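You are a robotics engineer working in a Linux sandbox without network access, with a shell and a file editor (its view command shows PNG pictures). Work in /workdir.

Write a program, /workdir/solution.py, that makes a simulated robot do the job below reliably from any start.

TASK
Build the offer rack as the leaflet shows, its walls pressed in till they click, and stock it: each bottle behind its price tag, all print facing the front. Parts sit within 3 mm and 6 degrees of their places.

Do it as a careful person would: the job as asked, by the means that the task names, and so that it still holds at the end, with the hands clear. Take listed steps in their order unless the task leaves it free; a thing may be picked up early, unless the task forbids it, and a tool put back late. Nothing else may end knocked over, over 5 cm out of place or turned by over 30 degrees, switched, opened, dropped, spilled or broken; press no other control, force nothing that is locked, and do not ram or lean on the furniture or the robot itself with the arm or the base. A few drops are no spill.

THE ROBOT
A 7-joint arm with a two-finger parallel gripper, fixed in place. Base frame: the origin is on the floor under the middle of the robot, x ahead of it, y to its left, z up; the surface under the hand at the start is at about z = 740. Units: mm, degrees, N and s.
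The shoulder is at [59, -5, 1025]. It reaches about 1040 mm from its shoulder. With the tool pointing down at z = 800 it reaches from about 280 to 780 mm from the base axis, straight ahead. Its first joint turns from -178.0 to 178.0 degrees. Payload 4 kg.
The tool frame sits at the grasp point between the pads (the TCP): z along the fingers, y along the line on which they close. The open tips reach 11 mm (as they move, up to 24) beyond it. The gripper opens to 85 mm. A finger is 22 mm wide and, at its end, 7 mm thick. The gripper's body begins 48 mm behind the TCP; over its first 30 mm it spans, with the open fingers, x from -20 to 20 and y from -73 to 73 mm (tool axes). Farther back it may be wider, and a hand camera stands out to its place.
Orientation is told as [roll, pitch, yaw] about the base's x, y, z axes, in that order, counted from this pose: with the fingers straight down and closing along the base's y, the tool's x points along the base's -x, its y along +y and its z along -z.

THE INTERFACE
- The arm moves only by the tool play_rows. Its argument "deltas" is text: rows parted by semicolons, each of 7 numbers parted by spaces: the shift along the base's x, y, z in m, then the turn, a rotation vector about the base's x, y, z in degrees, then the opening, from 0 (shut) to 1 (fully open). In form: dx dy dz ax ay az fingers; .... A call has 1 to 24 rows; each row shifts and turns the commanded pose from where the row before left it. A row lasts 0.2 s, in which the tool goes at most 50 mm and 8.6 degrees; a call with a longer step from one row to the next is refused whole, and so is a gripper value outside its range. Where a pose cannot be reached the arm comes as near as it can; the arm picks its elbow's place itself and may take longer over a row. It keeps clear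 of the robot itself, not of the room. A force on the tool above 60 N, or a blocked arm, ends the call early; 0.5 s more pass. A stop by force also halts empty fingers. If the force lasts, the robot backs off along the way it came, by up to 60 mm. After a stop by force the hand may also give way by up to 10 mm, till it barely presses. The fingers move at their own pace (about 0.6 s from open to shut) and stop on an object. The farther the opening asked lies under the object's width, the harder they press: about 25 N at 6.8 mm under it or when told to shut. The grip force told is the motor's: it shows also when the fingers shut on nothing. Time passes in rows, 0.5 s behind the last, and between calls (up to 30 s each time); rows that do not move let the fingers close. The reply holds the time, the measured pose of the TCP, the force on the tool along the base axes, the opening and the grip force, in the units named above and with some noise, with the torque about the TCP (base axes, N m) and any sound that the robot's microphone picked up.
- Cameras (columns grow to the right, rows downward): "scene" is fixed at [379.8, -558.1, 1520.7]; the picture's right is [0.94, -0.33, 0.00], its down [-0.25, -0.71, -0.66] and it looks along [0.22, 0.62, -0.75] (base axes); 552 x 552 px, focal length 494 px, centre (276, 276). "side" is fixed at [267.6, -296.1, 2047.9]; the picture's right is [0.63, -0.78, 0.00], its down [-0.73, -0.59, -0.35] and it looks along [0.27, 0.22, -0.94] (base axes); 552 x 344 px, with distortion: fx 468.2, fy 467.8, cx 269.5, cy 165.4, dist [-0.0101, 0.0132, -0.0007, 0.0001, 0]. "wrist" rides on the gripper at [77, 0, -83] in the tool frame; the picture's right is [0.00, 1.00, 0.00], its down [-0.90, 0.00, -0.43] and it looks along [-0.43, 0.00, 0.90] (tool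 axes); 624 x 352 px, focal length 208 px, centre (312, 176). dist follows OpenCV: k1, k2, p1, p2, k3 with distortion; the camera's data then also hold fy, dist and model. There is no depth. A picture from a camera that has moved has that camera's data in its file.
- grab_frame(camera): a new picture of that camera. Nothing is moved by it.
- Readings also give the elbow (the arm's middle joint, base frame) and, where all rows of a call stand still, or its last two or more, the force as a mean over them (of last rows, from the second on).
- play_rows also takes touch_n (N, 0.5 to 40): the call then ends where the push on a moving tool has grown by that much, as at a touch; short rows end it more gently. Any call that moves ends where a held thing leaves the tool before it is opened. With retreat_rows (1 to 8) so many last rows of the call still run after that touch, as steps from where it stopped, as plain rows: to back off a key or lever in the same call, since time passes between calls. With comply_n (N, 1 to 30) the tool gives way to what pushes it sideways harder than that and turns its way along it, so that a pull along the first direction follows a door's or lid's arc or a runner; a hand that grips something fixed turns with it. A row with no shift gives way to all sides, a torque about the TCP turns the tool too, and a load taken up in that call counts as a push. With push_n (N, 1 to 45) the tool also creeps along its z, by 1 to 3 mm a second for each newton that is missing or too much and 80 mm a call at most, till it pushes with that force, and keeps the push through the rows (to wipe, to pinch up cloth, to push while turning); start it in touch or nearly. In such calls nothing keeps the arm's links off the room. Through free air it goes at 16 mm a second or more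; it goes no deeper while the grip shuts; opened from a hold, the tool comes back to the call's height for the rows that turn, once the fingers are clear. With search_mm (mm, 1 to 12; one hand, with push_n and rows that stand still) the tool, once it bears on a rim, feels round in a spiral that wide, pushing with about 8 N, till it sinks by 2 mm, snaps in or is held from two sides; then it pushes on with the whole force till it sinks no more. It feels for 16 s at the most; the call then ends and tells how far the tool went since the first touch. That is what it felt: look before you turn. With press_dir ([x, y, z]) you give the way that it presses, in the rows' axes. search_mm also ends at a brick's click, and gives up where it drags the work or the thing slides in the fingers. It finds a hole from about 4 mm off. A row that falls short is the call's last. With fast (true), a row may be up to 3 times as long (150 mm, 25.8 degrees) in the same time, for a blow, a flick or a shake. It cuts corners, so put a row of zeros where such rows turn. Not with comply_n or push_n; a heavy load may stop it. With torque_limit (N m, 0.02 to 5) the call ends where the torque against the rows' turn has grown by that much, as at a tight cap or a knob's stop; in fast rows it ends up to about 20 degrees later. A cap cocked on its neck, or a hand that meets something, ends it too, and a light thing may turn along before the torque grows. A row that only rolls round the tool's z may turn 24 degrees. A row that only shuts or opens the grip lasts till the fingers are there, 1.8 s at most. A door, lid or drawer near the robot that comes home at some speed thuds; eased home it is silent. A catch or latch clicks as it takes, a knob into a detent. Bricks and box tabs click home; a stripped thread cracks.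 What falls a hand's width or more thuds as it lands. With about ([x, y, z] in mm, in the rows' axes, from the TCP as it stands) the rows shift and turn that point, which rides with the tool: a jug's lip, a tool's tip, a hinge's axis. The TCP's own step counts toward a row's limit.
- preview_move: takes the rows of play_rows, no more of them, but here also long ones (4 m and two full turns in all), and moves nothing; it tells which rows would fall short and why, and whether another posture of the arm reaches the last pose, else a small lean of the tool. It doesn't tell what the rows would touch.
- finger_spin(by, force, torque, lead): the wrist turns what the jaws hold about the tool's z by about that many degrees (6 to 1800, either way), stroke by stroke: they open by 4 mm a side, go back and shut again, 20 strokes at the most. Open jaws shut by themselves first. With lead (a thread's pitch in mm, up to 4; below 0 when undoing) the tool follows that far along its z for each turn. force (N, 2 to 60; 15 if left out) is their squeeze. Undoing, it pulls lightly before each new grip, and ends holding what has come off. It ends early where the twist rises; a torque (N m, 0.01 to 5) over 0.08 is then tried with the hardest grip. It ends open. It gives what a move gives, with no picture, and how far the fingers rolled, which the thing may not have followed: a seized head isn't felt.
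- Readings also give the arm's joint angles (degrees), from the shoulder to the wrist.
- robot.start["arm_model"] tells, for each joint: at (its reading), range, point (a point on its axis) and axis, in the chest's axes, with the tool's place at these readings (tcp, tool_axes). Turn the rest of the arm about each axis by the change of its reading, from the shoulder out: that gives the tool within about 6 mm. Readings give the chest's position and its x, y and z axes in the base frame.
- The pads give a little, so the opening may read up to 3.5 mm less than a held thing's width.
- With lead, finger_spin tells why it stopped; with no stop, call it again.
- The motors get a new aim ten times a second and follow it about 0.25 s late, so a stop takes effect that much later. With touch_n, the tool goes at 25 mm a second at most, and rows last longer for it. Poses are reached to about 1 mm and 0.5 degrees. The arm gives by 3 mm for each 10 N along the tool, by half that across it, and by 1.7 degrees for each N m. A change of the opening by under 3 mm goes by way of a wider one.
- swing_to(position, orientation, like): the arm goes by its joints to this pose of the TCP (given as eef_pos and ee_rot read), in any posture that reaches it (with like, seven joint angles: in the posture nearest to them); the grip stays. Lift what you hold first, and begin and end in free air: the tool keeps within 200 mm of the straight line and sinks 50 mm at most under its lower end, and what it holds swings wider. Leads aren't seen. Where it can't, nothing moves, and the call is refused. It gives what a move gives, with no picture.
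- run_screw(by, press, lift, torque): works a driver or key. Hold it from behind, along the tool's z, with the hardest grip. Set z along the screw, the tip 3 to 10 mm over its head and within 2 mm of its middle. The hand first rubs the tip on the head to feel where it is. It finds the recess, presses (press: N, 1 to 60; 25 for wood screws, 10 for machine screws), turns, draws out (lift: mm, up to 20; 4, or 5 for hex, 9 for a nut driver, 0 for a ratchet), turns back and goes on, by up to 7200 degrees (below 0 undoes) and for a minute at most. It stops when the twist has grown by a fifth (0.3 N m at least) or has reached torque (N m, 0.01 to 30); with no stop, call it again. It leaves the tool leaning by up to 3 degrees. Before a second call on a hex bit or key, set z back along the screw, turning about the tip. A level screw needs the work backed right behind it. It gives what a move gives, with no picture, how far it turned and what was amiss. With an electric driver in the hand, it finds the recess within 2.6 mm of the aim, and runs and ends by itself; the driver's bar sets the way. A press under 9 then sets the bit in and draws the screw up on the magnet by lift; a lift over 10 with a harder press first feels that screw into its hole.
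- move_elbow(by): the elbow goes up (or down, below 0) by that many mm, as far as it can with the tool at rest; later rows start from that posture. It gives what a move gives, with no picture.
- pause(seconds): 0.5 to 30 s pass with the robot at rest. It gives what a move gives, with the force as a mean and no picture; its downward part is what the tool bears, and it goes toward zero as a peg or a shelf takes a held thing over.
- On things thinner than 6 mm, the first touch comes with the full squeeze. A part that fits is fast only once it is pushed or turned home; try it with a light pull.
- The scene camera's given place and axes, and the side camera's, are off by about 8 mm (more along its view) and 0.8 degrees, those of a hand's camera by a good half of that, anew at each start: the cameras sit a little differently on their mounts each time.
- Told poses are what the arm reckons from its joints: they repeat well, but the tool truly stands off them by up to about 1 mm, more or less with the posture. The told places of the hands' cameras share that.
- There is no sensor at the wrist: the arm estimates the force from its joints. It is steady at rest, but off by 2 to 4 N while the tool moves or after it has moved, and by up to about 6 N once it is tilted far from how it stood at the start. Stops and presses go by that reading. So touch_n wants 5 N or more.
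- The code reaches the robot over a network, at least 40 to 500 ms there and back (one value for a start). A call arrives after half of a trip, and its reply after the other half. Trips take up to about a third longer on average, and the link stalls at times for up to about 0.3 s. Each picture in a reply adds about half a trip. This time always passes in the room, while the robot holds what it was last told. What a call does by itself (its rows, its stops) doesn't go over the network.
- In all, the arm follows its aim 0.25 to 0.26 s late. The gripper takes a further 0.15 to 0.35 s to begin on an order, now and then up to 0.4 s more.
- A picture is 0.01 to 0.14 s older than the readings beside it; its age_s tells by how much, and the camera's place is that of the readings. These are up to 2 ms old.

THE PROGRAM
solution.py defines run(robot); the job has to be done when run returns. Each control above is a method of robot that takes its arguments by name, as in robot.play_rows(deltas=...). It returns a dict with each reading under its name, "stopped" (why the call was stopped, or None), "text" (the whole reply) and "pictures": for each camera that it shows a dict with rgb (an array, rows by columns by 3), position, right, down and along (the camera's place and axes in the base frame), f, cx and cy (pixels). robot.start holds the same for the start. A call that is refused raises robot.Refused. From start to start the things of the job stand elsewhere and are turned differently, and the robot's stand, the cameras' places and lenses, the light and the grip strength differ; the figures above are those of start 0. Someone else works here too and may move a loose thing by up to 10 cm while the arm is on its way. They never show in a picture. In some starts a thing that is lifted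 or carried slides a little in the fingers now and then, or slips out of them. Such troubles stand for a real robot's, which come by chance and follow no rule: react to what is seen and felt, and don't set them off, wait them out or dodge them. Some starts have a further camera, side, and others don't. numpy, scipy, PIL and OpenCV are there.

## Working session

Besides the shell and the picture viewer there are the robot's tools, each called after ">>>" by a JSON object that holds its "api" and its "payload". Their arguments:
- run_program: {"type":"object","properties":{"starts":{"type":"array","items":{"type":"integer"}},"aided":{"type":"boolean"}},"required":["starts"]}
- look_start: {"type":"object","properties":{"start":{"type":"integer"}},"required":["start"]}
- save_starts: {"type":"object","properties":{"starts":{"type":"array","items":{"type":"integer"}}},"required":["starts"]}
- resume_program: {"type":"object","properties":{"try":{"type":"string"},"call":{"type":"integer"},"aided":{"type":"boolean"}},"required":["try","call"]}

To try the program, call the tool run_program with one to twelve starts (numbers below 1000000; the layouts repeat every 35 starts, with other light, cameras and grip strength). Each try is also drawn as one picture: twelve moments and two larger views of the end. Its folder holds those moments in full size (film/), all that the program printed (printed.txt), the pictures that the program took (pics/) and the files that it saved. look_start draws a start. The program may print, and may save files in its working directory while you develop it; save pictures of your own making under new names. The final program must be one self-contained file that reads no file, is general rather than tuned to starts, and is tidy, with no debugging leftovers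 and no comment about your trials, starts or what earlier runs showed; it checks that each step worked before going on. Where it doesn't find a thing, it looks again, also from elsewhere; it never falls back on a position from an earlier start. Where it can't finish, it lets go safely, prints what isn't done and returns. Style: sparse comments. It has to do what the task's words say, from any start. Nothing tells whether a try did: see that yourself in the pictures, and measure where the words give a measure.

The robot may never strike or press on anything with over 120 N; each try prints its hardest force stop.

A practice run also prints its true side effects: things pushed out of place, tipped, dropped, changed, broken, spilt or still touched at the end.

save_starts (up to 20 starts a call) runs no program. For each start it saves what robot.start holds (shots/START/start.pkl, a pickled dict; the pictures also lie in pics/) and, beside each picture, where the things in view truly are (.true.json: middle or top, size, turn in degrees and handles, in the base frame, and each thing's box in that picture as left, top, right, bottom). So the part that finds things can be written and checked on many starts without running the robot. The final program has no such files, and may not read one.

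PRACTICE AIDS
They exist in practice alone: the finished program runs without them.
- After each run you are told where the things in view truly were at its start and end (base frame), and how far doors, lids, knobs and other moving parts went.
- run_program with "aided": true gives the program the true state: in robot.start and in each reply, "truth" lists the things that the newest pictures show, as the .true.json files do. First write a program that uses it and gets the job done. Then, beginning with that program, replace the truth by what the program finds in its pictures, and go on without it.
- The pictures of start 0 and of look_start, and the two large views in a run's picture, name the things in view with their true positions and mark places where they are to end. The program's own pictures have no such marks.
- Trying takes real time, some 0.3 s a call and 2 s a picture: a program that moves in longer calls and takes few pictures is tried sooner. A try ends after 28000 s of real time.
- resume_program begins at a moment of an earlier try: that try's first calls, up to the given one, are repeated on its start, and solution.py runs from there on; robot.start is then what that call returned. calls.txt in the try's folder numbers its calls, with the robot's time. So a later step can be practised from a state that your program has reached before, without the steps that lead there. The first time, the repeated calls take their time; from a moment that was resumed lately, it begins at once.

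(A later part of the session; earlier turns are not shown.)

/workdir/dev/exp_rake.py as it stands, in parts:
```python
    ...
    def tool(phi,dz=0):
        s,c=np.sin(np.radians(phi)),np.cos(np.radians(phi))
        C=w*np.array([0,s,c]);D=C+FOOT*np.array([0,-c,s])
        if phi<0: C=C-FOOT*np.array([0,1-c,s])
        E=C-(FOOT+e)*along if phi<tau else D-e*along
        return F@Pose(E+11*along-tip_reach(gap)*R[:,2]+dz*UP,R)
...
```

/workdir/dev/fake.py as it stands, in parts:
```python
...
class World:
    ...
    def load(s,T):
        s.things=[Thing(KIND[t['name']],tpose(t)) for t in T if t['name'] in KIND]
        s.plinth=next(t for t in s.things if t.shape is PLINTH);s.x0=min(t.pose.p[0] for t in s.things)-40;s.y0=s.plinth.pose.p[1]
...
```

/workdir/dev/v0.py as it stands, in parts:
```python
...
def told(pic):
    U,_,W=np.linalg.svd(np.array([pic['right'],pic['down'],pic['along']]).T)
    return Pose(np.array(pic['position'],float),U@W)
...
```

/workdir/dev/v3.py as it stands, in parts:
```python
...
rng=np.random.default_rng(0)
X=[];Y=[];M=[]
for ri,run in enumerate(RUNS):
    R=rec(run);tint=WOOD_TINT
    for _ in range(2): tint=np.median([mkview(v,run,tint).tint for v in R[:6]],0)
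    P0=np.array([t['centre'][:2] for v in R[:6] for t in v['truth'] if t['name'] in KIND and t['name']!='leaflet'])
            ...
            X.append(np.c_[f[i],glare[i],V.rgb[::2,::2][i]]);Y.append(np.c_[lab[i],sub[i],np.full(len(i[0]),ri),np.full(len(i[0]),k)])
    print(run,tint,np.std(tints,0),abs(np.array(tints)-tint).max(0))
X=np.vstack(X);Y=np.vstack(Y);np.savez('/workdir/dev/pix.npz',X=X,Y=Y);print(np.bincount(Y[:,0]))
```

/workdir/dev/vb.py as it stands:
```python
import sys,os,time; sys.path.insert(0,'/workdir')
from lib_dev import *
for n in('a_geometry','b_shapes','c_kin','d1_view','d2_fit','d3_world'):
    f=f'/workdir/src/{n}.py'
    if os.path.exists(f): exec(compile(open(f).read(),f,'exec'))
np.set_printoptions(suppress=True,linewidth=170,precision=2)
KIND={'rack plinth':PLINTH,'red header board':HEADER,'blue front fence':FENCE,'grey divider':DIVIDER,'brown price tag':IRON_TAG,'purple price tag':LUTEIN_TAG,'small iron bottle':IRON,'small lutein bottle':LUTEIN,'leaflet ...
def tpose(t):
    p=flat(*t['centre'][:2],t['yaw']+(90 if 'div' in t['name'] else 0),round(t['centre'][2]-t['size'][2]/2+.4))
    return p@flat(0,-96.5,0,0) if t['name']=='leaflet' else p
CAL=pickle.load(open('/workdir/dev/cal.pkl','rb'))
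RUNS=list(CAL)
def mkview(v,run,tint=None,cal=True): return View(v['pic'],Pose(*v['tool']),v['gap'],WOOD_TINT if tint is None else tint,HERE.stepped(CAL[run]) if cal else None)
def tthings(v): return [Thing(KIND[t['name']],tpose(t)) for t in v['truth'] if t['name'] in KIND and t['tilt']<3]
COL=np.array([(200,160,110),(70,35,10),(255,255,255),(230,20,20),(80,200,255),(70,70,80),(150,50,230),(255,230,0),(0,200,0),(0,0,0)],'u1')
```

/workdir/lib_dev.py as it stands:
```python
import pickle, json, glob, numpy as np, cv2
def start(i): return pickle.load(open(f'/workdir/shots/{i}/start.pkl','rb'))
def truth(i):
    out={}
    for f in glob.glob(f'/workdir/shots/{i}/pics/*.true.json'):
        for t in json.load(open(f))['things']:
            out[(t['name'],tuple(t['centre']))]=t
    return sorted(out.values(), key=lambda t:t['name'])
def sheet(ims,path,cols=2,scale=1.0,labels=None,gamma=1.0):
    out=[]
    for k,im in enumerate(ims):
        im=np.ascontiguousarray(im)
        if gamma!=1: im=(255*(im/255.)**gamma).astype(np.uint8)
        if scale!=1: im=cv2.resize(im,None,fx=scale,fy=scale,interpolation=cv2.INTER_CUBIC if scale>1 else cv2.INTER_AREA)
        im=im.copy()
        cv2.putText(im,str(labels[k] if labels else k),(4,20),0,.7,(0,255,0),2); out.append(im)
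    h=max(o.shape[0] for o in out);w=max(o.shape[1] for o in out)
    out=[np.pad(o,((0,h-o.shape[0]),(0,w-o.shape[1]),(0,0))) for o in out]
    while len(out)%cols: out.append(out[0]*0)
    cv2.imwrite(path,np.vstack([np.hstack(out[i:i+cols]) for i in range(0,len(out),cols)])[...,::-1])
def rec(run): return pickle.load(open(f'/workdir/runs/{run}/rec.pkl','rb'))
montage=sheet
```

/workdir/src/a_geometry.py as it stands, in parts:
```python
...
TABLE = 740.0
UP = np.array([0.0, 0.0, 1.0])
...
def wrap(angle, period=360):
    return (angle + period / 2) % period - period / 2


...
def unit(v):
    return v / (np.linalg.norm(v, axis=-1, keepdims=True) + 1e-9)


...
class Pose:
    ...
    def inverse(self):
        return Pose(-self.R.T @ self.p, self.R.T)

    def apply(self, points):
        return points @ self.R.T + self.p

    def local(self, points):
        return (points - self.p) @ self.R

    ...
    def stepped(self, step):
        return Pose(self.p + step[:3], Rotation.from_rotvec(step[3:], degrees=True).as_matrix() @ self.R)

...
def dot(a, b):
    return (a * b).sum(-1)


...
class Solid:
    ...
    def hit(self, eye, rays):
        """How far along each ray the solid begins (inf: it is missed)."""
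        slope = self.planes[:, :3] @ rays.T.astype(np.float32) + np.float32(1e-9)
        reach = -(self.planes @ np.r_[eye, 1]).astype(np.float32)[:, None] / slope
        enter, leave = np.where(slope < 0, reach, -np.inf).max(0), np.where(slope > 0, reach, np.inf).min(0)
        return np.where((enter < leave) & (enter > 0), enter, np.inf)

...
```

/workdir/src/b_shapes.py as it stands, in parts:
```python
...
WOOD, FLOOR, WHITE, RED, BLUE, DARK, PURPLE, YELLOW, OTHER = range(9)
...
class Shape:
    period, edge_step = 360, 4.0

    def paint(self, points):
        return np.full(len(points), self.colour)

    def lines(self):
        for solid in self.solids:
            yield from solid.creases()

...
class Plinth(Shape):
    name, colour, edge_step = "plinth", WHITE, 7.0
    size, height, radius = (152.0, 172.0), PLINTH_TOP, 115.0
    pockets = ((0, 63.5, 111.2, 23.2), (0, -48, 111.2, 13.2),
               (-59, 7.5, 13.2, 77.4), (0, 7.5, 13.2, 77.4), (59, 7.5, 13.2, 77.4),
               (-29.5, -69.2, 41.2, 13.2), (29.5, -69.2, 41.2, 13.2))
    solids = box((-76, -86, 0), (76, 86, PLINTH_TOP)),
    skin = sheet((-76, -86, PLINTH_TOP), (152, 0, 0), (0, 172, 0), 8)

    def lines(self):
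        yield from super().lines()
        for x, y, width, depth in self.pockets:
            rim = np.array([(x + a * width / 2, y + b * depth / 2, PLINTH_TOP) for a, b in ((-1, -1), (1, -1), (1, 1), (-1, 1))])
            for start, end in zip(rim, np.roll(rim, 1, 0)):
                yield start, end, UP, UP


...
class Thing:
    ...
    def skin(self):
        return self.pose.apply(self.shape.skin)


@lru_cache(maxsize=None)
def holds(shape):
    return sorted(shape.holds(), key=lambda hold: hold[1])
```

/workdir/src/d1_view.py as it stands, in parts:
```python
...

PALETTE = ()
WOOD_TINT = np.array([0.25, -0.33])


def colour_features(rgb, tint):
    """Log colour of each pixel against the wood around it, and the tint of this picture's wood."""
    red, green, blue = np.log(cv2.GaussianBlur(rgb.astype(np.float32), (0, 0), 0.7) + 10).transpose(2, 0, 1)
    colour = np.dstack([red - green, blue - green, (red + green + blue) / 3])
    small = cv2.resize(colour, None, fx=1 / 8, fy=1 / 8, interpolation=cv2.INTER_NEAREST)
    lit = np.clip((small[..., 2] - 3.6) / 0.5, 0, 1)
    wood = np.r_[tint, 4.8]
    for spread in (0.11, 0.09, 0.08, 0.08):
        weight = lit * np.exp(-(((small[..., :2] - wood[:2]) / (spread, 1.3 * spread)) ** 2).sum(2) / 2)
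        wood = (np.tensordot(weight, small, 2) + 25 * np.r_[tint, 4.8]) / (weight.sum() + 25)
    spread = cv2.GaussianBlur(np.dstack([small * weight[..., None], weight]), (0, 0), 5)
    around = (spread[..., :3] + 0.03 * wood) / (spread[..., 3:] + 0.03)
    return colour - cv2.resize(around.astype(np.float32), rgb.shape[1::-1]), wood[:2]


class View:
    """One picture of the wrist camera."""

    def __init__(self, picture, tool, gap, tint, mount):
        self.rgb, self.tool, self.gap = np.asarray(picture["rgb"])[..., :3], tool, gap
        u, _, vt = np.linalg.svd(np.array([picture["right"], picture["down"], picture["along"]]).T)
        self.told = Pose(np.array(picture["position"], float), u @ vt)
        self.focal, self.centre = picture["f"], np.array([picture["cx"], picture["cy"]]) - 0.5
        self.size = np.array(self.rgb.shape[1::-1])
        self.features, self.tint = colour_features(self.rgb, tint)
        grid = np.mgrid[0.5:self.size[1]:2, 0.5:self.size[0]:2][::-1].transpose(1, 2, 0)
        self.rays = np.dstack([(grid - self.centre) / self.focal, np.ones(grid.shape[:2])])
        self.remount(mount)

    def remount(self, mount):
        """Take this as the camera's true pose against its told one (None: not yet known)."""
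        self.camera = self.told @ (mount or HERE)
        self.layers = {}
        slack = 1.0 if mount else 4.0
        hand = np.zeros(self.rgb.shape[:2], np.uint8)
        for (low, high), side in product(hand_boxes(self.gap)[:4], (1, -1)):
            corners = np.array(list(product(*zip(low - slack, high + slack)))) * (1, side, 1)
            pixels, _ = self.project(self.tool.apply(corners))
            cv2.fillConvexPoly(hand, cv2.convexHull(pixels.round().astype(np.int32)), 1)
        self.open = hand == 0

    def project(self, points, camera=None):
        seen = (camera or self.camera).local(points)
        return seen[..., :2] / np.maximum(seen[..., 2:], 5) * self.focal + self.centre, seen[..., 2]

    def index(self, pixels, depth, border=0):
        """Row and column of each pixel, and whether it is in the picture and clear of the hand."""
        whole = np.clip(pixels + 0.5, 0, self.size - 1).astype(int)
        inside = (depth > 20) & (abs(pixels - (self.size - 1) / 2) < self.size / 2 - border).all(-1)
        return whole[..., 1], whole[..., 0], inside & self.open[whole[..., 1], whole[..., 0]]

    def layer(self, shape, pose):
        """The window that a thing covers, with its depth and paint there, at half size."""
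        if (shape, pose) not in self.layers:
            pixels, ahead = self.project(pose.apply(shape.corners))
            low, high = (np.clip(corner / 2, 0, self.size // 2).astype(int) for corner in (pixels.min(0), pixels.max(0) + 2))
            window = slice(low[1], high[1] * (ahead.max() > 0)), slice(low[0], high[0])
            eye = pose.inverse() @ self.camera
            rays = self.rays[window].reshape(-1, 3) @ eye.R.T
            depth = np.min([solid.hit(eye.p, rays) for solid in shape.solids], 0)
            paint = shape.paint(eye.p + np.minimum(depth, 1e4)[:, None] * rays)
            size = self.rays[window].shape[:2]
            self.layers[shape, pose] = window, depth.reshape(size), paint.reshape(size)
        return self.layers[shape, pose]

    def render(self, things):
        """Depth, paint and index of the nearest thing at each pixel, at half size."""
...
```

View /tmp/a.png

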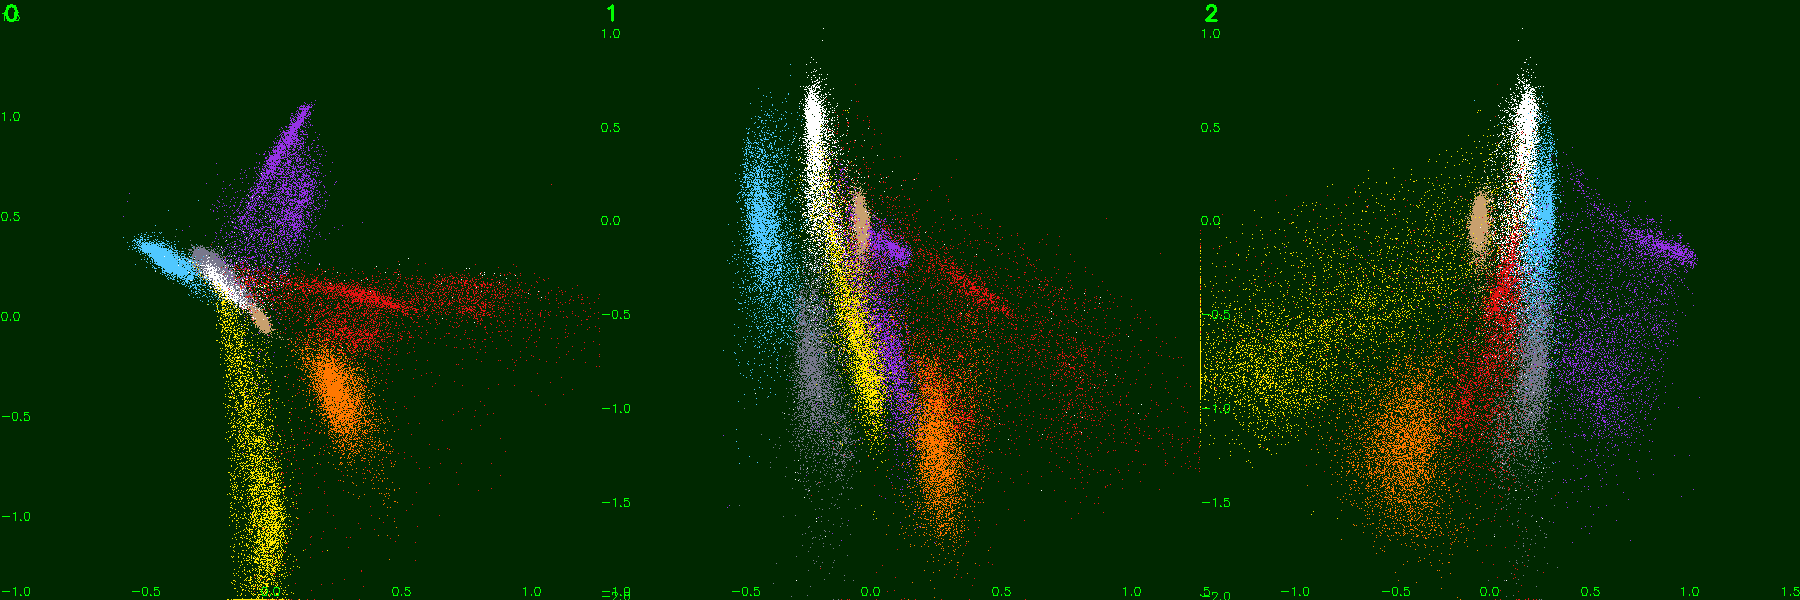

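```bash
cd /workdir && python - <<'EOF'
s=open('src/d1_view.py').read()
i=s.index('PALETTE = ()');j=s.index('    def remount')
s=s[:i]+'''PALETTE = ()


def log_colour(rgb):
    red, green, blue = np.log(cv2.GaussianBlur(rgb.astype(np.float32), (0, 0), 0.7) + 10).transpose(2, 0, 1)
    return np.dstack([red - green, blue - green, (red + green + blue) / 3])


def wood_colour(colour, usable, tint):
    """The colour that the table's wood has, or would have, at each pixel."""
    small = colour[::8, ::8]
    lit = usable * np.clip((small[..., 2] - 3.7) / 0.5, 0, 1)
    around = wood = usual = np.r_[tint, 4.8]
    for _ in range(4):
        weight = lit * np.exp(-(((small - around)[..., :2] / (0.04, 0.05)) ** 2).sum(2) / 2)
        wood = (np.tensordot(weight, small, 2) + 20 * usual) / (weight.sum() + 20)
        near = cv2.GaussianBlur(np.dstack([small * weight[..., None], weight]), (0, 0), 4)
        around = (near[..., :3] + 0.03 * wood) / (near[..., 3:] + 0.03)
    return cv2.resize(around.astype(np.float32), colour.shape[1::-1])


class View:
    """One picture of the wrist camera."""

    def __init__(self, picture, tool, gap, tint, mount):
        self.rgb, self.tool, self.gap = np.asarray(picture["rgb"])[..., :3], tool, gap
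        u, _, vt = np.linalg.svd(np.array([picture["right"], picture["down"], picture["along"]]).T)
        self.told = Pose(np.array(picture["position"], float), u @ vt)
        self.focal, self.centre = picture["f"], np.array([picture["cx"], picture["cy"]]) - 0.5
        self.size = np.array(self.rgb.shape[1::-1])
        grid = np.mgrid[0.5:self.size[1]:2, 0.5:self.size[0]:2][::-1].transpose(1, 2, 0)
        self.rays = np.dstack([(grid - self.centre) / self.focal, np.ones(grid.shape[:2])])
        self.remount(mount)
        colour, rays = log_colour(self.rgb), unit(self.rays @ self.told.R.T)
        glare = np.exp(-(rays[..., :2] ** 2).sum(2) / 0.04)
        usable = (self.open[::2, ::2] * (rays[..., 2] < -0.2) * (1 - glare) ** 2)[::4, ::4]
        if tint is None:
            ground = (self.told.p + rays * (TABLE - self.told.p[2]) / np.minimum(rays[..., 2:], -0.1))[::4, ::4]
            middle = np.hypot(*(ground[..., :2] - (520, 120)).transpose(2, 0, 1)) < 230
            tint = np.median(colour[::8, ::8][middle & (usable > 0.5)], 0)[:2]
        self.tint = tint
        self.features = colour - wood_colour(colour, usable, tint)

'''+s[j:]
open('src/d1_view.py','w').write(s)
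s=open('dev/vb.py').read().replace("WOOD_TINT if tint is None else tint","tint");open('dev/vb.py','w').write(s)
s=open('dev/v3.py').read().replace("R=rec(run);tint=WOOD_TINT\n    for _ in range(2): tint=np.median([mkview(v,run,tint).tint for v in R[:6]],0)","R=rec(run);tt=[mkview(v,run).tint for v in R[:6]];tint=np.median(tt,0)").replace("print(run,tint,np.std(tints,0),abs(np.array(tints)-tint).max(0))","print(run,tint,(tt-tint).ravel())");open('dev/v3.py','w').write(s)
EOF
cat > dev/v5.py <<'EOF'
from vb import *
D=np.load('/workdir/dev/pix.npz');X,Y=D['X'],D['Y'];rng=np.random.default_rng(0)
NAMES='WOOD FLOOR WHITE RED BLUE DARK PURPLE YELLOW'.split()
K=(2,1,3,3,2,2,3,3)
def logp(x,m,s): return -(((x[:,None]-m)/s)**2).sum(2)/2-np.log(s).sum(1)
def em(x,k):
    ax=np.linalg.svd(x[:3000]-x.mean(0),full_matrices=False)[2][0];o=np.argsort(x@ax);m=np.array([x[c].mean(0) for c in np.array_split(o,k)]);s=np.tile(x.std(0),(k,1));w=np.ones(k)/k
    for _ in range(40):
        p=np.exp(logp(x,m,s))*w;r=p/(p.sum(1,keepdims=True)+.15);n=r.sum(0)
        m=r.T@x/n[:,None];s=np.sqrt(r.T@x**2/n[:,None]-m*m+np.array([.02,.025,.05])**2);w=n/n.sum()
    return m,s,w
data=[]
for c in range(8):
    i=np.where((Y[:,0]==c)&((X[:,3]>14)|(c!=WOOD)))[0]
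    if c==WHITE: i=i[(Y[i,1]!=8)|(rng.random(len(i))<.3)]
    x=X[rng.choice(i,12000),:3]
    if c==RED: x=x[x[:,0]>.06]
    if c==PURPLE: x=x[x[:,1]>.36]
    if c==YELLOW: x=x[x[:,1]<-.15]
    if c==WHITE: x=x[(x[:,1]>.08)&(x[:,0]<-.04)]
    data.append(x)
P=[em(x,k) for x,k in zip(data,K)]
g=X[(Y[:,0]==WOOD)&(X[:,3]<9),:3];print('glare',np.percentile(g,[5,25,50,75,95],axis=0))
for c,(m,s,w) in enumerate(P):
    for a,b,ww in zip(m,s,w): print(f"    ({NAMES[c]}, {ww:.2f}, ({a[0]:.2f}, {a[1]:.2f}, {a[2]:.2f}), ({b[0]:.2f}, {b[1]:.2f}, {b[2]:.2f})),")
for c in range(8):
    for sub in np.unique(Y[Y[:,0]==c,1]):
        x=X[rng.choice(np.where((Y[:,0]==c)&(Y[:,1]==sub))[0],3000),:3];p=np.array([(np.exp(logp(x,m,s))*w).sum(1) for m,s,w in P]+[np.full(len(x),.3)]);p/=p.sum(0)
        print(NAMES[c],sub>=0 and list(KIND)[sub],p.mean(1))
EOF
cd dev && OMP_NUM_THREADS=1 python v3.py && python v5.py
```

```text
010_start101 [ 0.11 -0.14] [ 0.03 -0.06  0.01 -0.01  0.   -0.01 -0.    0.01 -0.02  0.04 -0.01  0.01]
010_start102 [ 0.18 -0.2 ] [ 0.01 -0.03 -0.   -0.01  0.    0.    0.    0.02 -0.01  0.03 -0.   -0.  ]
010_start103 [ 0.1  -0.23] [ 0.01 -0.02 -0.    0.    0.   -0.   -0.    0.   -0.02  0.05  0.01 -0.03]
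010_start104 [ 0.2 -0.3] [ 0.   -0.02 -0.    0.01  0.   -0.01 -0.    0.01 -0.01  0.02  0.01 -0.02]
010_start105 [ 0.13 -0.19] [ 0.   -0.01 -0.01  0.   -0.   -0.    0.    0.01 -0.02  0.04  0.01 -0.04]
010_start106 [ 0.17 -0.24] [ 0.01 -0.04 -0.    0.01  0.   -0.01 -0.    0.02 -0.01  0.02  0.01 -0.03]
010_start107 [ 0.08 -0.21] [ 0.02 -0.05 -0.    0.    0.   -0.   -0.01  0.02 -0.02  0.04  0.01 -0.04]
010_start108 [ 0.14 -0.2 ] [ 0.01 -0.03 -0.    0.    0.   -0.   -0.    0.   -0.01  0.02  0.   -0.01]
010_start109 [ 0.09 -0.26] [ 0.02 -0.03 -0.   -0.    0.   -0.01 -0.01  0.01 -0.01  0.02  0.    0.  ]
010_start110 [ 0.14 -0.21] [ 0.01 -0.03 -0.    0.01  0.   -0.   -0.    0.   -0.03  0.06  0.02 -0.04]
010_start111 [ 0.15 -0.25] [-0.    0.    0.   -0.    0.01 -0.01  0.   -0.   -0.01  0.02 -0.01  0.03]
010_start112 [ 0.23 -0.26] [ 0.01 -0.02 -0.    0.    0.   -0.   -0.    0.03 -0.01  0.03  0.   -0.01]
009_start0 [ 0.15 -0.25] [ 0.01 -0.03 -0.    0.    0.   -0.   -0.    0.01 -0.02  0.04  0.02 -0.04]
009_start19 [ 0.22 -0.28] [ 0.02 -0.05  0.   -0.   -0.    0.   -0.01  0.04 -0.02  0.04  0.   -0.  ]
009_start24 [ 0.15 -0.19] [ 0.   -0.01 -0.    0.01  0.01 -0.01 -0.    0.02 -0.01  0.03  0.01 -0.02]
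[ 56360  45205 166169  83541  33220  44664  51126  25707]
glare [[-0.05 -0.01 -0.26]
 [-0.03  0.02 -0.06]
 [-0.02  0.04  0.03]
 [-0.01  0.05  0.1 ]
 [ 0.01  0.09  0.19]]
    (WOOD, 0.01, (0.00, -0.00, -0.37), (0.03, 0.04, 0.15)),
    (WOOD, 0.99, (0.00, 0.00, 0.00), (0.02, 0.03, 0.09)),
    (FLOOR, 1.00, (0.29, -0.37, -1.20), (0.06, 0.13, 0.23)),
    (WHITE, 0.72, (-0.19, 0.25, 0.42), (0.03, 0.04, 0.20)),
    (WHITE, 0.09, (-0.19, 0.24, -0.13), (0.04, 0.05, 0.31)),
    (WHITE, 0.19, (-0.13, 0.17, -0.03), (0.04, 0.04, 0.23)),
    (RED, 0.45, (0.36, 0.13, -0.36), (0.17, 0.06, 0.20)),
    (RED, 0.32, (0.33, -0.04, -0.92), (0.09, 0.11, 0.24)),
    (RED, 0.23, (0.82, 0.09, -0.85), (0.16, 0.09, 0.27)),
    (BLUE, 0.78, (-0.39, 0.33, -0.01), (0.04, 0.04, 0.26)),
    (BLUE, 0.22, (-0.30, 0.26, -0.18), (0.05, 0.05, 0.28)),
    (DARK, 0.81, (-0.19, 0.28, -0.74), (0.04, 0.05, 0.25)),
    (DARK, 0.19, (-0.09, 0.16, -1.02), (0.04, 0.06, 0.24)),
    (PURPLE, 0.46, (0.12, 0.63, -0.79), (0.05, 0.14, 0.21)),
    (PURPLE, 0.22, (-0.02, 0.56, -0.24), (0.06, 0.12, 0.30)),
    (PURPLE, 0.32, (0.10, 0.91, -0.16), (0.05, 0.09, 0.10)),
    (YELLOW, 0.20, (-0.08, -0.47, -0.24), (0.04, 0.23, 0.22)),
    (YELLOW, 0.34, (-0.03, -0.85, -0.54), (0.04, 0.36, 0.16)),
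    (YELLOW, 0.47, (0.03, -1.03, -0.82), (0.04, 0.22, 0.16)),
WOOD False [0.99 0.   0.   0.   0.   0.   0.   0.   0.  ]
FLOOR False [0.   0.93 0.   0.04 0.   0.   0.   0.   0.02]
WHITE rack plinth [0.   0.   0.88 0.03 0.02 0.06 0.   0.01 0.  ]
WHITE red header board [0.   0.   0.87 0.01 0.01 0.08 0.01 0.01 0.01]
WHITE small iron bottle [0.   0.   0.96 0.01 0.01 0.02 0.   0.   0.  ]
WHITE small lutein bottle [0.01 0.   0.96 0.01 0.   0.01 0.   0.01 0.  ]
WHITE leaflet [0.01 0.   0.95 0.   0.01 0.02 0.01 0.   0.  ]
RED red header board [0.   0.01 0.04 0.74 0.   0.   0.01 0.05 0.14]
RED brown price tag [0.01 0.07 0.06 0.78 0.   0.02 0.03 0.01 0.02]
RED small iron bottle [0.01 0.07 0.04 0.84 0.   0.01 0.01 0.02 0.02]
BLUE blue front fence [0.   0.   0.02 0.   0.95 0.03 0.   0.   0.  ]
DARK grey divider [0.   0.   0.04 0.   0.02 0.93 0.   0.   0.01]
PURPLE purple price tag [0.   0.   0.03 0.02 0.   0.01 0.9  0.   0.03]
PURPLE small lutein bottle [0.   0.   0.02 0.02 0.   0.01 0.92 0.01 0.01]
YELLOW brown price tag [0.01 0.03 0.02 0.   0.   0.   0.   0.88 0.05]
YELLOW purple price tag [0.04 0.   0.02 0.03 0.   0.02 0.03 0.84 0.03]
YELLOW small iron bottle [0.   0.   0.08 0.   0.   0.   0.   0.9  0.02]
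YELLOW small lutein bottle [0.   0.   0.09 0.   0.   0.   0.   0.88 0.02]
```

```bash
cd /workdir && python - <<'EOF'
s=open('src/d1_view.py').read()
s=s.replace('PALETTE = ()\n','''# Each paint's shades: share, then mean and spread of log red/green, blue/green and brightness against wood.
PALETTE = (
    (WOOD, 1.0, (0.00, 0.00, 0.00), (0.03, 0.035, 0.12)),
    (WOOD, 0.1, (0.01, -0.01, -0.35), (0.035, 0.045, 0.22)),
    (FLOOR, 1.0, (0.29, -0.37, -1.20), (0.07, 0.13, 0.28)),
    (WHITE, 0.7, (-0.19, 0.25, 0.42), (0.035, 0.045, 0.22)),
    (WHITE, 0.1, (-0.19, 0.24, -0.13), (0.04, 0.05, 0.31)),
    (WHITE, 0.2, (-0.13, 0.17, -0.03), (0.04, 0.04, 0.23)),
    (RED, 0.5, (0.33, 0.13, -0.36), (0.17, 0.07, 0.24)),
    (RED, 0.3, (0.33, -0.04, -0.92), (0.10, 0.11, 0.24)),
    (RED, 0.3, (0.85, 0.06, -0.85), (0.22, 0.13, 0.32)),
    (BLUE, 0.8, (-0.39, 0.33, -0.01), (0.05, 0.05, 0.28)),
    (BLUE, 0.2, (-0.30, 0.26, -0.18), (0.05, 0.05, 0.28)),
    (DARK, 0.8, (-0.19, 0.28, -0.74), (0.04, 0.05, 0.25)),
    (DARK, 0.3, (-0.10, 0.16, -0.90), (0.04, 0.06, 0.32)),
    (PURPLE, 0.5, (0.12, 0.60, -0.79), (0.06, 0.16, 0.24)),
    (PURPLE, 0.3, (-0.02, 0.52, -0.24), (0.06, 0.14, 0.30)),
    (PURPLE, 0.3, (0.10, 0.91, -0.16), (0.06, 0.12, 0.16)),
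    (YELLOW, 0.3, (-0.08, -0.47, -0.24), (0.05, 0.23, 0.24)),
    (YELLOW, 0.8, (0.00, -0.95, -0.70), (0.06, 0.33, 0.24)),
)
GLARING_WOOD = (WOOD, 2.0, (-0.05, 0.08, 0.06), (0.04, 0.05, 0.15))
''')
s=s.replace('''class View:''','''def paint_odds(colour, glare):
    """How likely each pixel is to show each paint."""
    odds = np.zeros((OTHER + 1, *glare.shape), np.float32)
    odds[OTHER] = 0.3
    channels = np.ascontiguousarray(colour.transpose(2, 0, 1))
    for shade in (*PALETTE, GLARING_WOOD):
        paint, share, mean, spread = shade
        off = sum(((channel - m) / s) ** 2 for channel, m, s in zip(channels, mean, spread))
        density = np.exp(-np.minimum(off, 60) / 2) * np.float32(share / np.prod(spread))
        odds[paint] += density * glare if shade is GLARING_WOOD else density
    return odds / odds.sum(0)


class View:''')
s=s.replace("        self.features = colour - wood_colour(colour, usable, tint)\n","        self.odds = paint_odds(colour - wood_colour(colour, usable, tint), cv2.resize(glare, self.size))\n")
open('src/d1_view.py','w').write(s)
EOF
cat > dev/v6.py <<'EOF'
from vb import *
ims=[]
for run,k in (('010_start101',1),('010_start107',1),('010_start107',3),('010_start104',2),('010_start101',43),('010_start101',67),('010_start109',4),('010_start112',40),('010_start106',1)):
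    R=rec(run);t0=time.time();V=mkview(R[k],run,mkview(R[1],run).tint)
    ims.append(np.tensordot(V.odds,COL[:9],(0,0)).astype('u1'))
print(time.time()-t0)
montage(ims,'/tmp/a.png',3,.9)
EOF
cd dev && rm -f /tmp/a.png && OMP_NUM_THREADS=1 python v6.py
```

```text
0.05481266975402832
```

View /tmp/a.png

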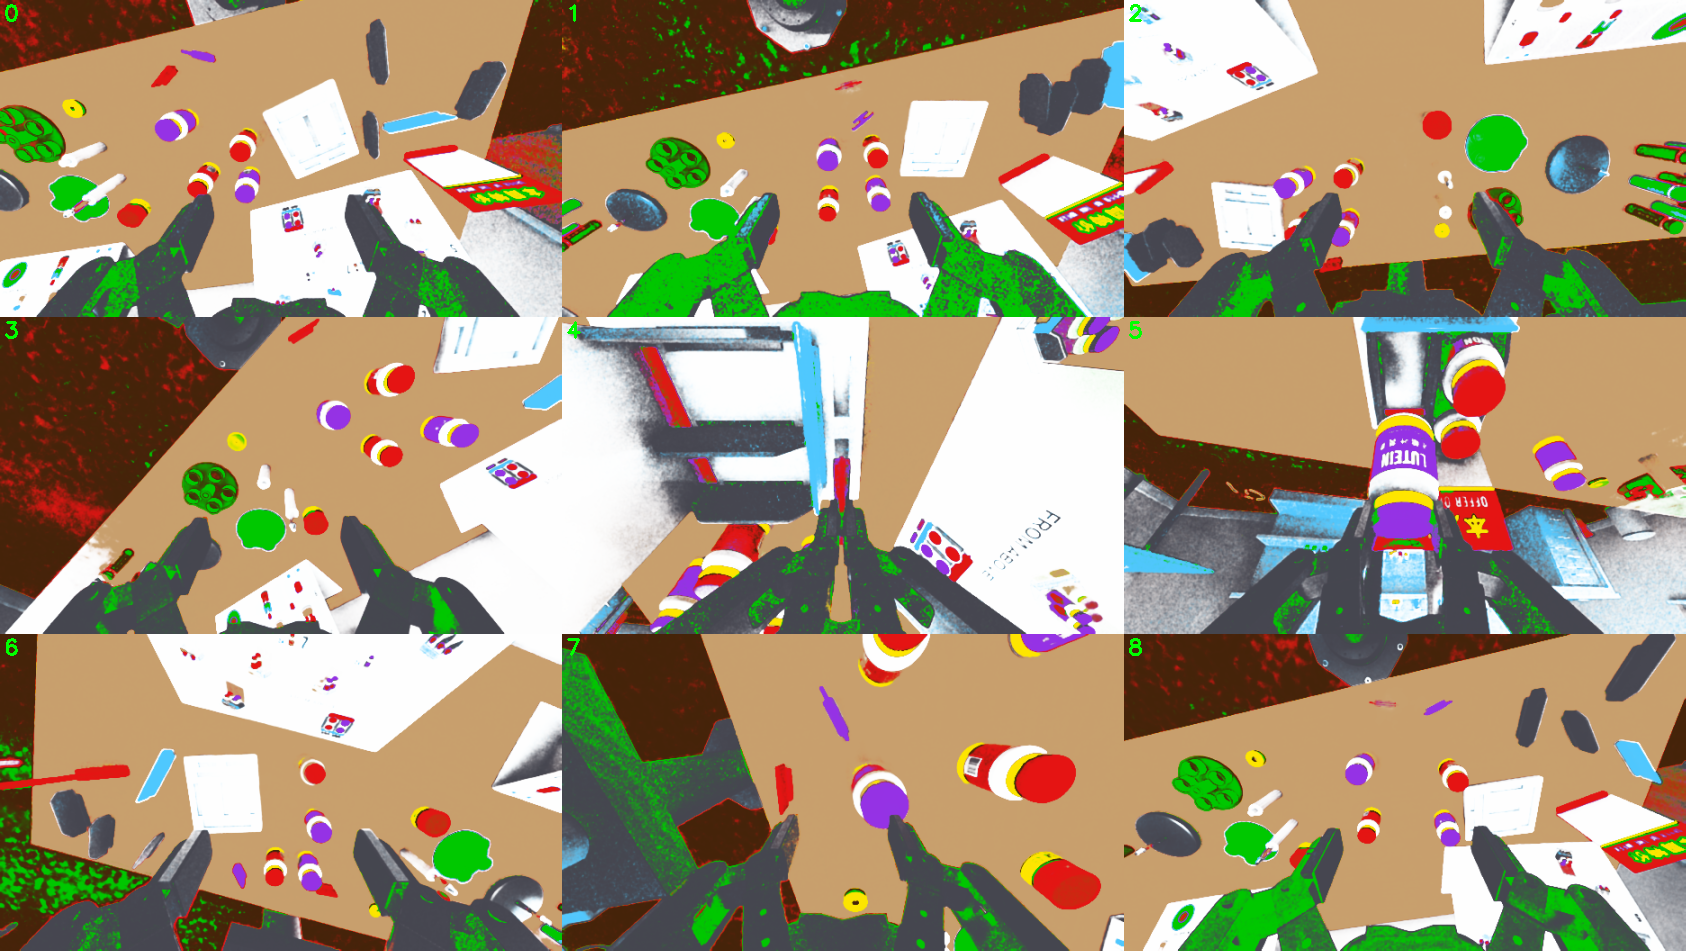

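```bash
cd /workdir && python - <<'EOF'
s=open('src/d1_view.py').read()
s=s.replace("    (PURPLE, 0.5,","    (DARK, 0.2, (-0.16, 0.22, -1.60), (0.07, 0.08, 0.35)),\n    (PURPLE, 0.5,")
s=s.replace("        self.odds = paint_odds(colour - wood_colour(colour, usable, tint), cv2.resize(glare, self.size))\n",
"""        self.odds = paint_odds(colour - wood_colour(colour, usable, tint), cv2.resize(glare, self.size))
        self.channels = self.rgb.astype(np.float32)
""")
s=s.replace('''    def layer(self''','''    def sample(self, image, pixels):
        where = pixels.reshape(len(pixels), -1, 2).astype(np.float32)
        values = cv2.remap(image, where, None, cv2.INTER_LINEAR, borderMode=cv2.BORDER_REPLICATE)
        return values.reshape(pixels.shape[:-1] + image.shape[2:])

    def layer(self''')
open('src/d1_view.py','w').write(s)
EOF
cat > src/d2_fit.py <<'EOF'


# ---------------------------------------------------------------- fitting shapes to pictures
# A pose may give way by a `freedom`: how far, in shift and turn along the base's axes, it is trusted.

LEVEL = np.array([1, 1, 0, 0, 0, 1.0])
FREE = np.ones(6)
SHIFT_AND_TURN = np.array([1, 1, 1, 1.5, 1.5, 1.5])
RANDOM = np.random.default_rng(0)


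class Backdrop:
    """A view together with what the known things already account for in it."""

    def __init__(self, view, known):
        self.view = view
        self.depth, self.paint, _ = view.render(known)

    def weigh(self, patches, p, R):
        """For each pose and patch: the area in sight, the paint that is known there, and its pixel."""
        view, (points, areas, _) = self.view, patches
        turn = (R.transpose(0, 2, 1) @ view.camera.R).astype(np.float32)
        seen = points.astype(np.float32) @ turn + view.camera.local(p).astype(np.float32)[:, None]
        depth = np.maximum(seen[..., 2], 5)
        row, column, clear = view.index(seen[..., :2] * (view.focal / depth[..., None]) + view.centre, depth)
        facing = -np.einsum("psk,psk->ps", areas.astype(np.float32) @ turn, seen)
        facing /= np.sqrt(np.einsum("psk,psk->ps", seen, seen))
        clear &= (facing > 0) & (self.depth[row // 2, column // 2] > depth - 3)
        return facing * clear, self.paint[row // 2, column // 2], row, column

    def score(self, patches, p, R):
        """The area that shows the right paint, less that which shows another."""
        area, known, row, column = self.weigh(patches, p, R)
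        gain = self.view.odds[patches[2], row, column] - 0.35
        return (area * np.where(known == patches[2], np.minimum(gain, 0.05), gain)).sum(1)

    def tally(self, thing):
        """The thing's area in sight, and how much of that shows its paint, and how much bare wood."""
        patches = thing.shape.patches
        area, _, row, column = (a[0] for a in self.weigh(patches, thing.pose.p[None], thing.pose.R[None]))
        return np.array([area.sum(), area @ self.view.odds[patches[2], row, column], area @ self.view.odds[WOOD, row, column]])


def search(patches, backdrops, p, R, freedom, spreads, middle):
    """Improve on the best of the poses (p, R) by ever smaller random steps about the point `middle`."""
    for k, spread in enumerate((*spreads, 0)):
        share = 70 if len(p) > 400 else 200 if spread else len(patches[0])
        few = [part[:share] for part in patches]
        scores = sum(backdrop.score(few, p, R) for backdrop in backdrops) * len(patches[0]) / len(few[0])
        order = np.argsort(-scores)
        if not spread:
            return scores[order[0]], Pose(p[order[0]], R[order[0]])
        kept = order[:max(3, 16 >> k)]
        pick = np.resize(kept, 200 if freedom.all() else 110)
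        steps = RANDOM.normal(size=(len(pick), 6)) * spread * freedom * SHIFT_AND_TURN
        steps[:len(kept)] = 0
        turned = Rotation.from_rotvec(steps[:, 3:], degrees=True).as_matrix() @ R[pick]
        p, R = p[pick] + steps[:, :3] + (R[pick] - turned) @ middle, turned


class Outline:
    """The edges of a thing that a view can show, with their pixels and outward normals."""

    def __init__(self, backdrop, thing):
        view, shape, pose = backdrop.view, thing.shape, thing.pose
        points, along, a, b = shape.edges
        eye = pose.inverse() @ view.camera
        to_eye = unit(eye.p - points)
        face_a, face_b = dot(a, to_eye), dot(b, to_eye)
        rim = face_a * face_b < 0
        crease = (np.minimum(face_a, face_b) > 0.12) & (abs(dot(a, b) - 0.85) > 0.149) & shape.creases_show
        pixels, depth = view.project(pose.apply(points))
        tangent = view.project(pose.apply(points + along))[0] - pixels
        normal = unit(tangent)[:, ::-1] * (1, -1)
        outward = view.project(pose.apply(points + unit(a + b)))[0] - pixels
        normal *= np.where(dot(normal, outward) < 0, -1, 1)[:, None]
        keep = (rim | crease) & (abs(dot(along, to_eye)) < 0.96)
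        for offset in (-3, 3):
            row, column, clear = view.index(pixels + offset * normal, depth, 3)
            keep &= clear & (backdrop.depth[row // 2, column // 2] > depth - 5)
        paint = shape.paint(points - 0.3 * np.where((face_a > face_b)[:, None], b, a))
        keep &= ~rim | (backdrop.paint[row // 2, column // 2] != paint)
        k = np.flatnonzero(keep)
        rays = np.c_[(pixels[k] + 1.5 * normal[k] * rim[k, None] - view.centre) / view.focal, np.ones(len(k))] @ eye.R.T
        own = np.min([solid.hit(eye.p, rays) for solid in shape.solids], 0)
        k = k[np.where(rim[k], np.isinf(own), own > depth[k] - 2)]
        self.view, self.points, self.rim, self.paint = view, pose.apply(points[k]), rim[k], paint[k]
        self.pixels, self.depth, self.normal = pixels[k], depth[k], normal[k]
        self.length = np.minimum(np.linalg.norm(tangent[k], axis=1) * shape.edge_step / 3, 1)

    def own_paint(self, offsets):
        where = self.pixels[:, None] + offsets[:, None] * self.normal[:, None]
        row, column, _ = self.view.index(where, self.depth[:, None])
        return self.view.odds[self.paint[:, None], row, column]

    def match(self, reach):
        """How far outward each edge lies in the picture, and how sure that is."""
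        offsets = np.arange(-reach - 2, reach + 2.1, 0.5)
        line = self.pixels[:, None] + offsets[:, None] * self.normal[:, None]
        aside = self.normal[:, None, ::-1] * (1, -1)
        profile = sum(self.view.sample(self.view.channels, line + k * aside) for k in (-1, 0, 1)) / 3
        slope = np.linalg.norm(gaussian_filter1d(profile, 1.3, axis=1, order=1), axis=2)
        strength = slope / (slope + 0.05 * profile.mean((1, 2))[:, None] + 1)
        drop = np.clip(self.own_paint(offsets - 1.5) - self.own_paint(offsets + 2), 0, 1)
        strength *= np.where(self.rim[:, None], 0.15 + 0.85 * drop, 0.8)
        peak = (slope > np.roll(slope, 1, 1)) & (slope >= np.roll(slope, -1, 1)) & (abs(offsets) <= reach)
        strength *= peak
        k, best = np.arange(len(slope)), np.argmax(strength * np.exp(-(offsets / reach) ** 2 * 0.7), 1).clip(1, len(offsets) - 2)
        before, at, after = (slope[k, best + i] for i in (-1, 0, 1))
        return offsets[best] + np.clip(0.25 * (before - after) / (before - 2 * at + after - 1e-6), -0.3, 0.3), strength[k, best] ** 2 * self.length

    def leverage(self, pivot):
        """Pixels outward for each mm of shift and each degree of turn about the pivot."""
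        view = self.view
        inward = -dot(self.normal, self.pixels - view.centre)
        shift = np.c_[self.normal * view.focal, inward] / self.depth[:, None] @ view.camera.R.T
        return np.c_[shift, np.radians(np.cross(self.points - pivot, shift))]


def solve(jacobian, offsets, weights, spread, scale, so_far=0):
    """A robust least-squares step; the whole way from the start is weighed by its spread."""
    jacobian, drawn = jacobian * spread, so_far / np.where(spread > 0, spread, 1)
    step = np.zeros(len(spread))
    for width in (2 * scale, scale, scale):
        trust = weights / (1 + ((offsets - jacobian @ step) / width) ** 2) / max(scale, 0.7) ** 2
        normal = jacobian.T @ (jacobian * trust[:, None]) + np.eye(len(spread))
        step = np.linalg.solve(normal, jacobian.T @ (trust * offsets) - drawn)
    return step * spread


def about(pivot, step):
    """The motion of a step that turns about the pivot."""
    return Pose(pivot, np.eye(3)).stepped(step) @ Pose(-pivot, np.eye(3))


def refine(views, group, others, spread, reaches=(4, 2.5, 2), axes=np.eye(3), pivot=None):
    """Move the things of a group as one till their edges meet those in the views."""
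    pivot = group[0].middle if pivot is None else pivot
    frame, so_far = np.kron(np.eye(2), axes), np.zeros(6)
    for reach in reaches:
        outlines = [Outline(Backdrop(view, [other for other in (*others, *group) if other is not thing]), thing)
                    for view, thing in product(views, group)]
        outlines = [outline for outline in outlines if len(outline.points)]
        if not outlines:
            break
        offsets, weights = np.hstack([outline.match(reach) for outline in outlines])
        jacobian = np.vstack([outline.leverage(pivot) for outline in outlines]) @ frame
        step = solve(jacobian, offsets, weights, spread, reach / 4, so_far)
        so_far += step
        for thing in group:
            thing.pose = about(pivot, frame @ step) @ thing.pose
    return so_far


def quality(backdrops, thing):
    """Near 1 where the thing's paint fills its outline and ends there, in more than one view."""
    area, right, _ = sum(backdrop.tally(thing) for backdrop in backdrops)
    leak = np.concatenate([outline.own_paint(np.array([3.5]))[outline.rim, 0]
                           for outline in (Outline(backdrop, thing) for backdrop in backdrops)])
    return right / (area + 0.03 * np.linalg.norm(thing.shape.patches[1], axis=1).sum()) - 0.8 * leak.sum() / (len(leak) + 5)
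EOF
python - <<'EOF'
s=open('/workdir/src/b_shapes.py').read()
s=s.replace("period, edge_step = 360, 4.0","period, edge_step, creases_show = 360, 4.0, False")
s=s.replace('name, colour, edge_step = "plinth", WHITE, 7.0','name, colour, edge_step, creases_show = "plinth", WHITE, 7.0, True')
s=s.replace('''        return self.pose.apply(self.shape.skin)
''','''        return self.pose.apply(self.shape.skin)

    @property
    def middle(self):
        return self.pose.apply(self.shape.height / 2 * UP)
''')
open('/workdir/src/b_shapes.py','w').write(s)
EOF
cat > dev/v7.py <<'EOF'
from vb import *
# precision of the edge fit on the examine views, from a disturbed start
rng=np.random.default_rng(1);E={}
for run in RUNS[:12]:
    R=rec(run);tint=mkview(R[1],run).tint
    for k,v in enumerate(R):
        if not v['part'] or k<3 or R[k-1]['part'] or R[k-2]['gap']<50: continue
        Vs=[mkview(R[j],run,tint) for j in (k-3,k-2,k-1)]
        T=tthings(R[k-1]);tool=Pose(*R[k-1]['tool'])
        c=[t for t in T if t.shape.name==v['part']]
        if not c: continue
        th=min(c,key=lambda t:np.linalg.norm(t.pose.p[:2]-tool.p[:2]));true=th.pose;others=[t for t in T if t is not th]
        th.pose=true.stepped(rng.normal(size=6)*LEVEL*(4,4,4,4,4,5))
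        B=[Backdrop(V,others) for V in Vs];t0=time.time()
        sc,th.pose=search(th.shape.patches,B,th.pose.p[None],th.pose.R[None],LEVEL,(5,2.5,1.2),th.shape.height/2*UP)
        e0=true.inverse()@th.pose
        refine(Vs,[th],others,LEVEL*4);e=true.inverse()@th.pose;p=th.pose
        q=quality(B,th);each=[]
        for V in Vs:
            th.pose=p;refine([V],[th],others,LEVEL*4);each.append(p.local(th.pose.p)[:2])
        E.setdefault(v['part'],[]).append(np.r_[e0.p[:2],wrap(e0.yaw),e.p[:2],wrap(e.yaw),q,np.abs(each).max(0),time.time()-t0])
for n,e in E.items():
    e=np.array(e);print(n,len(e),'\n mean',e.mean(0),'\n std',e.std(0),'\n max',abs(e).max(0),'minq',e[:,6].min().round(2))
EOF
cd dev && OMP_NUM_THREADS=1 python v7.py
```

```text
header board 13 
 mean [-0.39 -0.73 -0.28  0.12 -0.22  0.05  0.67  0.39  0.44  0.07] 
 std [3.25 0.7  1.46 0.82 0.55 0.21 0.03 0.24 0.29 0.  ] 
 max [10.05  2.25  3.16  1.83  1.29  0.51  0.73  0.81  1.03  0.08] minq 0.62
front fence 11 
 mean [ 0.5  -0.11  0.51  0.25  0.07  0.19  0.79  0.72  0.52  0.07] 
 std [2.15 1.17 0.65 1.14 0.92 0.42 0.06 0.56 0.5  0.  ] 
 max [4.38 1.9  1.54 2.07 2.17 0.74 0.88 1.98 2.03 0.07] minq 0.7
divider 32 
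 mean [-0.48  0.74  0.57 -0.01  0.4   0.09  0.78  0.4   0.53  0.06] 
 std [1.39 0.86 0.67 0.82 0.8  0.3  0.04 0.2  0.22 0.  ] 
 max [3.17 2.38 1.74 1.76 1.81 0.58 0.84 0.83 1.12 0.07] minq 0.66
iron price tag 9 
 mean [ 0.49  0.31 -0.26 -0.46 -0.09 -0.11  0.72  0.39  0.51  0.07] 
 std [1.29 0.41 0.81 0.84 0.44 0.3  0.01 0.15 0.23 0.02] 
 max [2.02 0.77 1.64 1.86 0.97 0.62 0.74 0.63 1.03 0.12] minq 0.7
lutein price tag 9 
 mean [ 0.26  0.44 -0.28 -0.22  0.01 -0.13  0.76  0.33  0.69  0.07] 
 std [0.9  0.42 0.86 0.76 0.59 0.24 0.02 0.15 0.27 0.01] 
 max [1.32 1.01 2.04 1.24 0.9  0.56 0.79 0.56 1.12 0.1 ] minq 0.73
iron bottle 18 
 mean [-0.03  0.02 10.88 -0.21 -0.69 10.77  0.73  0.72  0.61  0.08] 
 std [0.94 0.79 8.3  0.69 0.88 8.53 0.03 0.34 0.27 0.02] 
 max [ 2.9   2.11 29.43  1.61  2.71 29.48  0.77  1.46  1.18  0.14] minq 0.68
lutein bottle 18 
 mean [-0.22 -0.12 -1.24 -0.15 -0.7  -0.96  0.79  0.54  0.67  0.07] 
 std [ 0.98  0.82 14.5   0.85  0.74 14.56  0.02  0.3   0.36  0.01] 
 max [ 2.16  1.48 28.49  1.84  1.97 27.85  0.83  1.28  1.53  0.09] minq 0.75
```

```bash
cd /workdir && cat > dev/v8.py <<'EOF'
from vb import *
A,Z=np.meshgrid(np.arange(-180,180,1.)+.5,np.arange(58,2,-.5))
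N=np.stack([np.sin(np.radians(A)),-np.cos(np.radians(A)),0*A],-1);G=24.5*N+Z[...,None]*UP
acc={}
for run in RUNS[:12]:
    R=rec(run);tint=mkview(R[1],run).tint
    for k,v in enumerate(R):
        if k<6: continue
        T=tthings(v);V=None
        for th in T:
            if not isinstance(th.shape,Bottle) or th.pose.p[2]>741 or np.linalg.norm(th.middle-v['pic']['position'])>270: continue
            V=V or mkview(v,run,tint);others=[t for t in T if t is not th]
            refine([V],[th],others,np.array([1.5,1.5,0,0,0,0]),(2.5,2))
            P=th.pose.apply(G);u,z=V.project(P);r,c,ok=V.index(u,z,2);d=V.render(T)[0]
            cos=dot(N@th.pose.R.T,unit(V.camera.p-P));ok&=(cos>.25)&(d[r//2,c//2]>z-4)
            if ok.sum()<2500: continue
            g=V.sample(V.channels,u);w=ok*(cos*200/z)**3
            g=g/np.percentile(g[...,1][ok],25)
            a=acc.setdefault(th.shape.name,[0,0]);a[0]=a[0]+g*w[...,None];a[1]=a[1]+w
M={n:a[0]/(a[1][...,None]+1e-9) for n,a in acc.items()}
pickle.dump(M,open('/workdir/dev/labels.pkl','wb'))
montage([np.clip(m*60,0,255).astype('u1') for m in M.values()],'/tmp/a.png',1,3.5)
EOF
cd dev && rm -f /tmp/a.png && OMP_NUM_THREADS=1 python v8.py
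```

```text
(no output)
```

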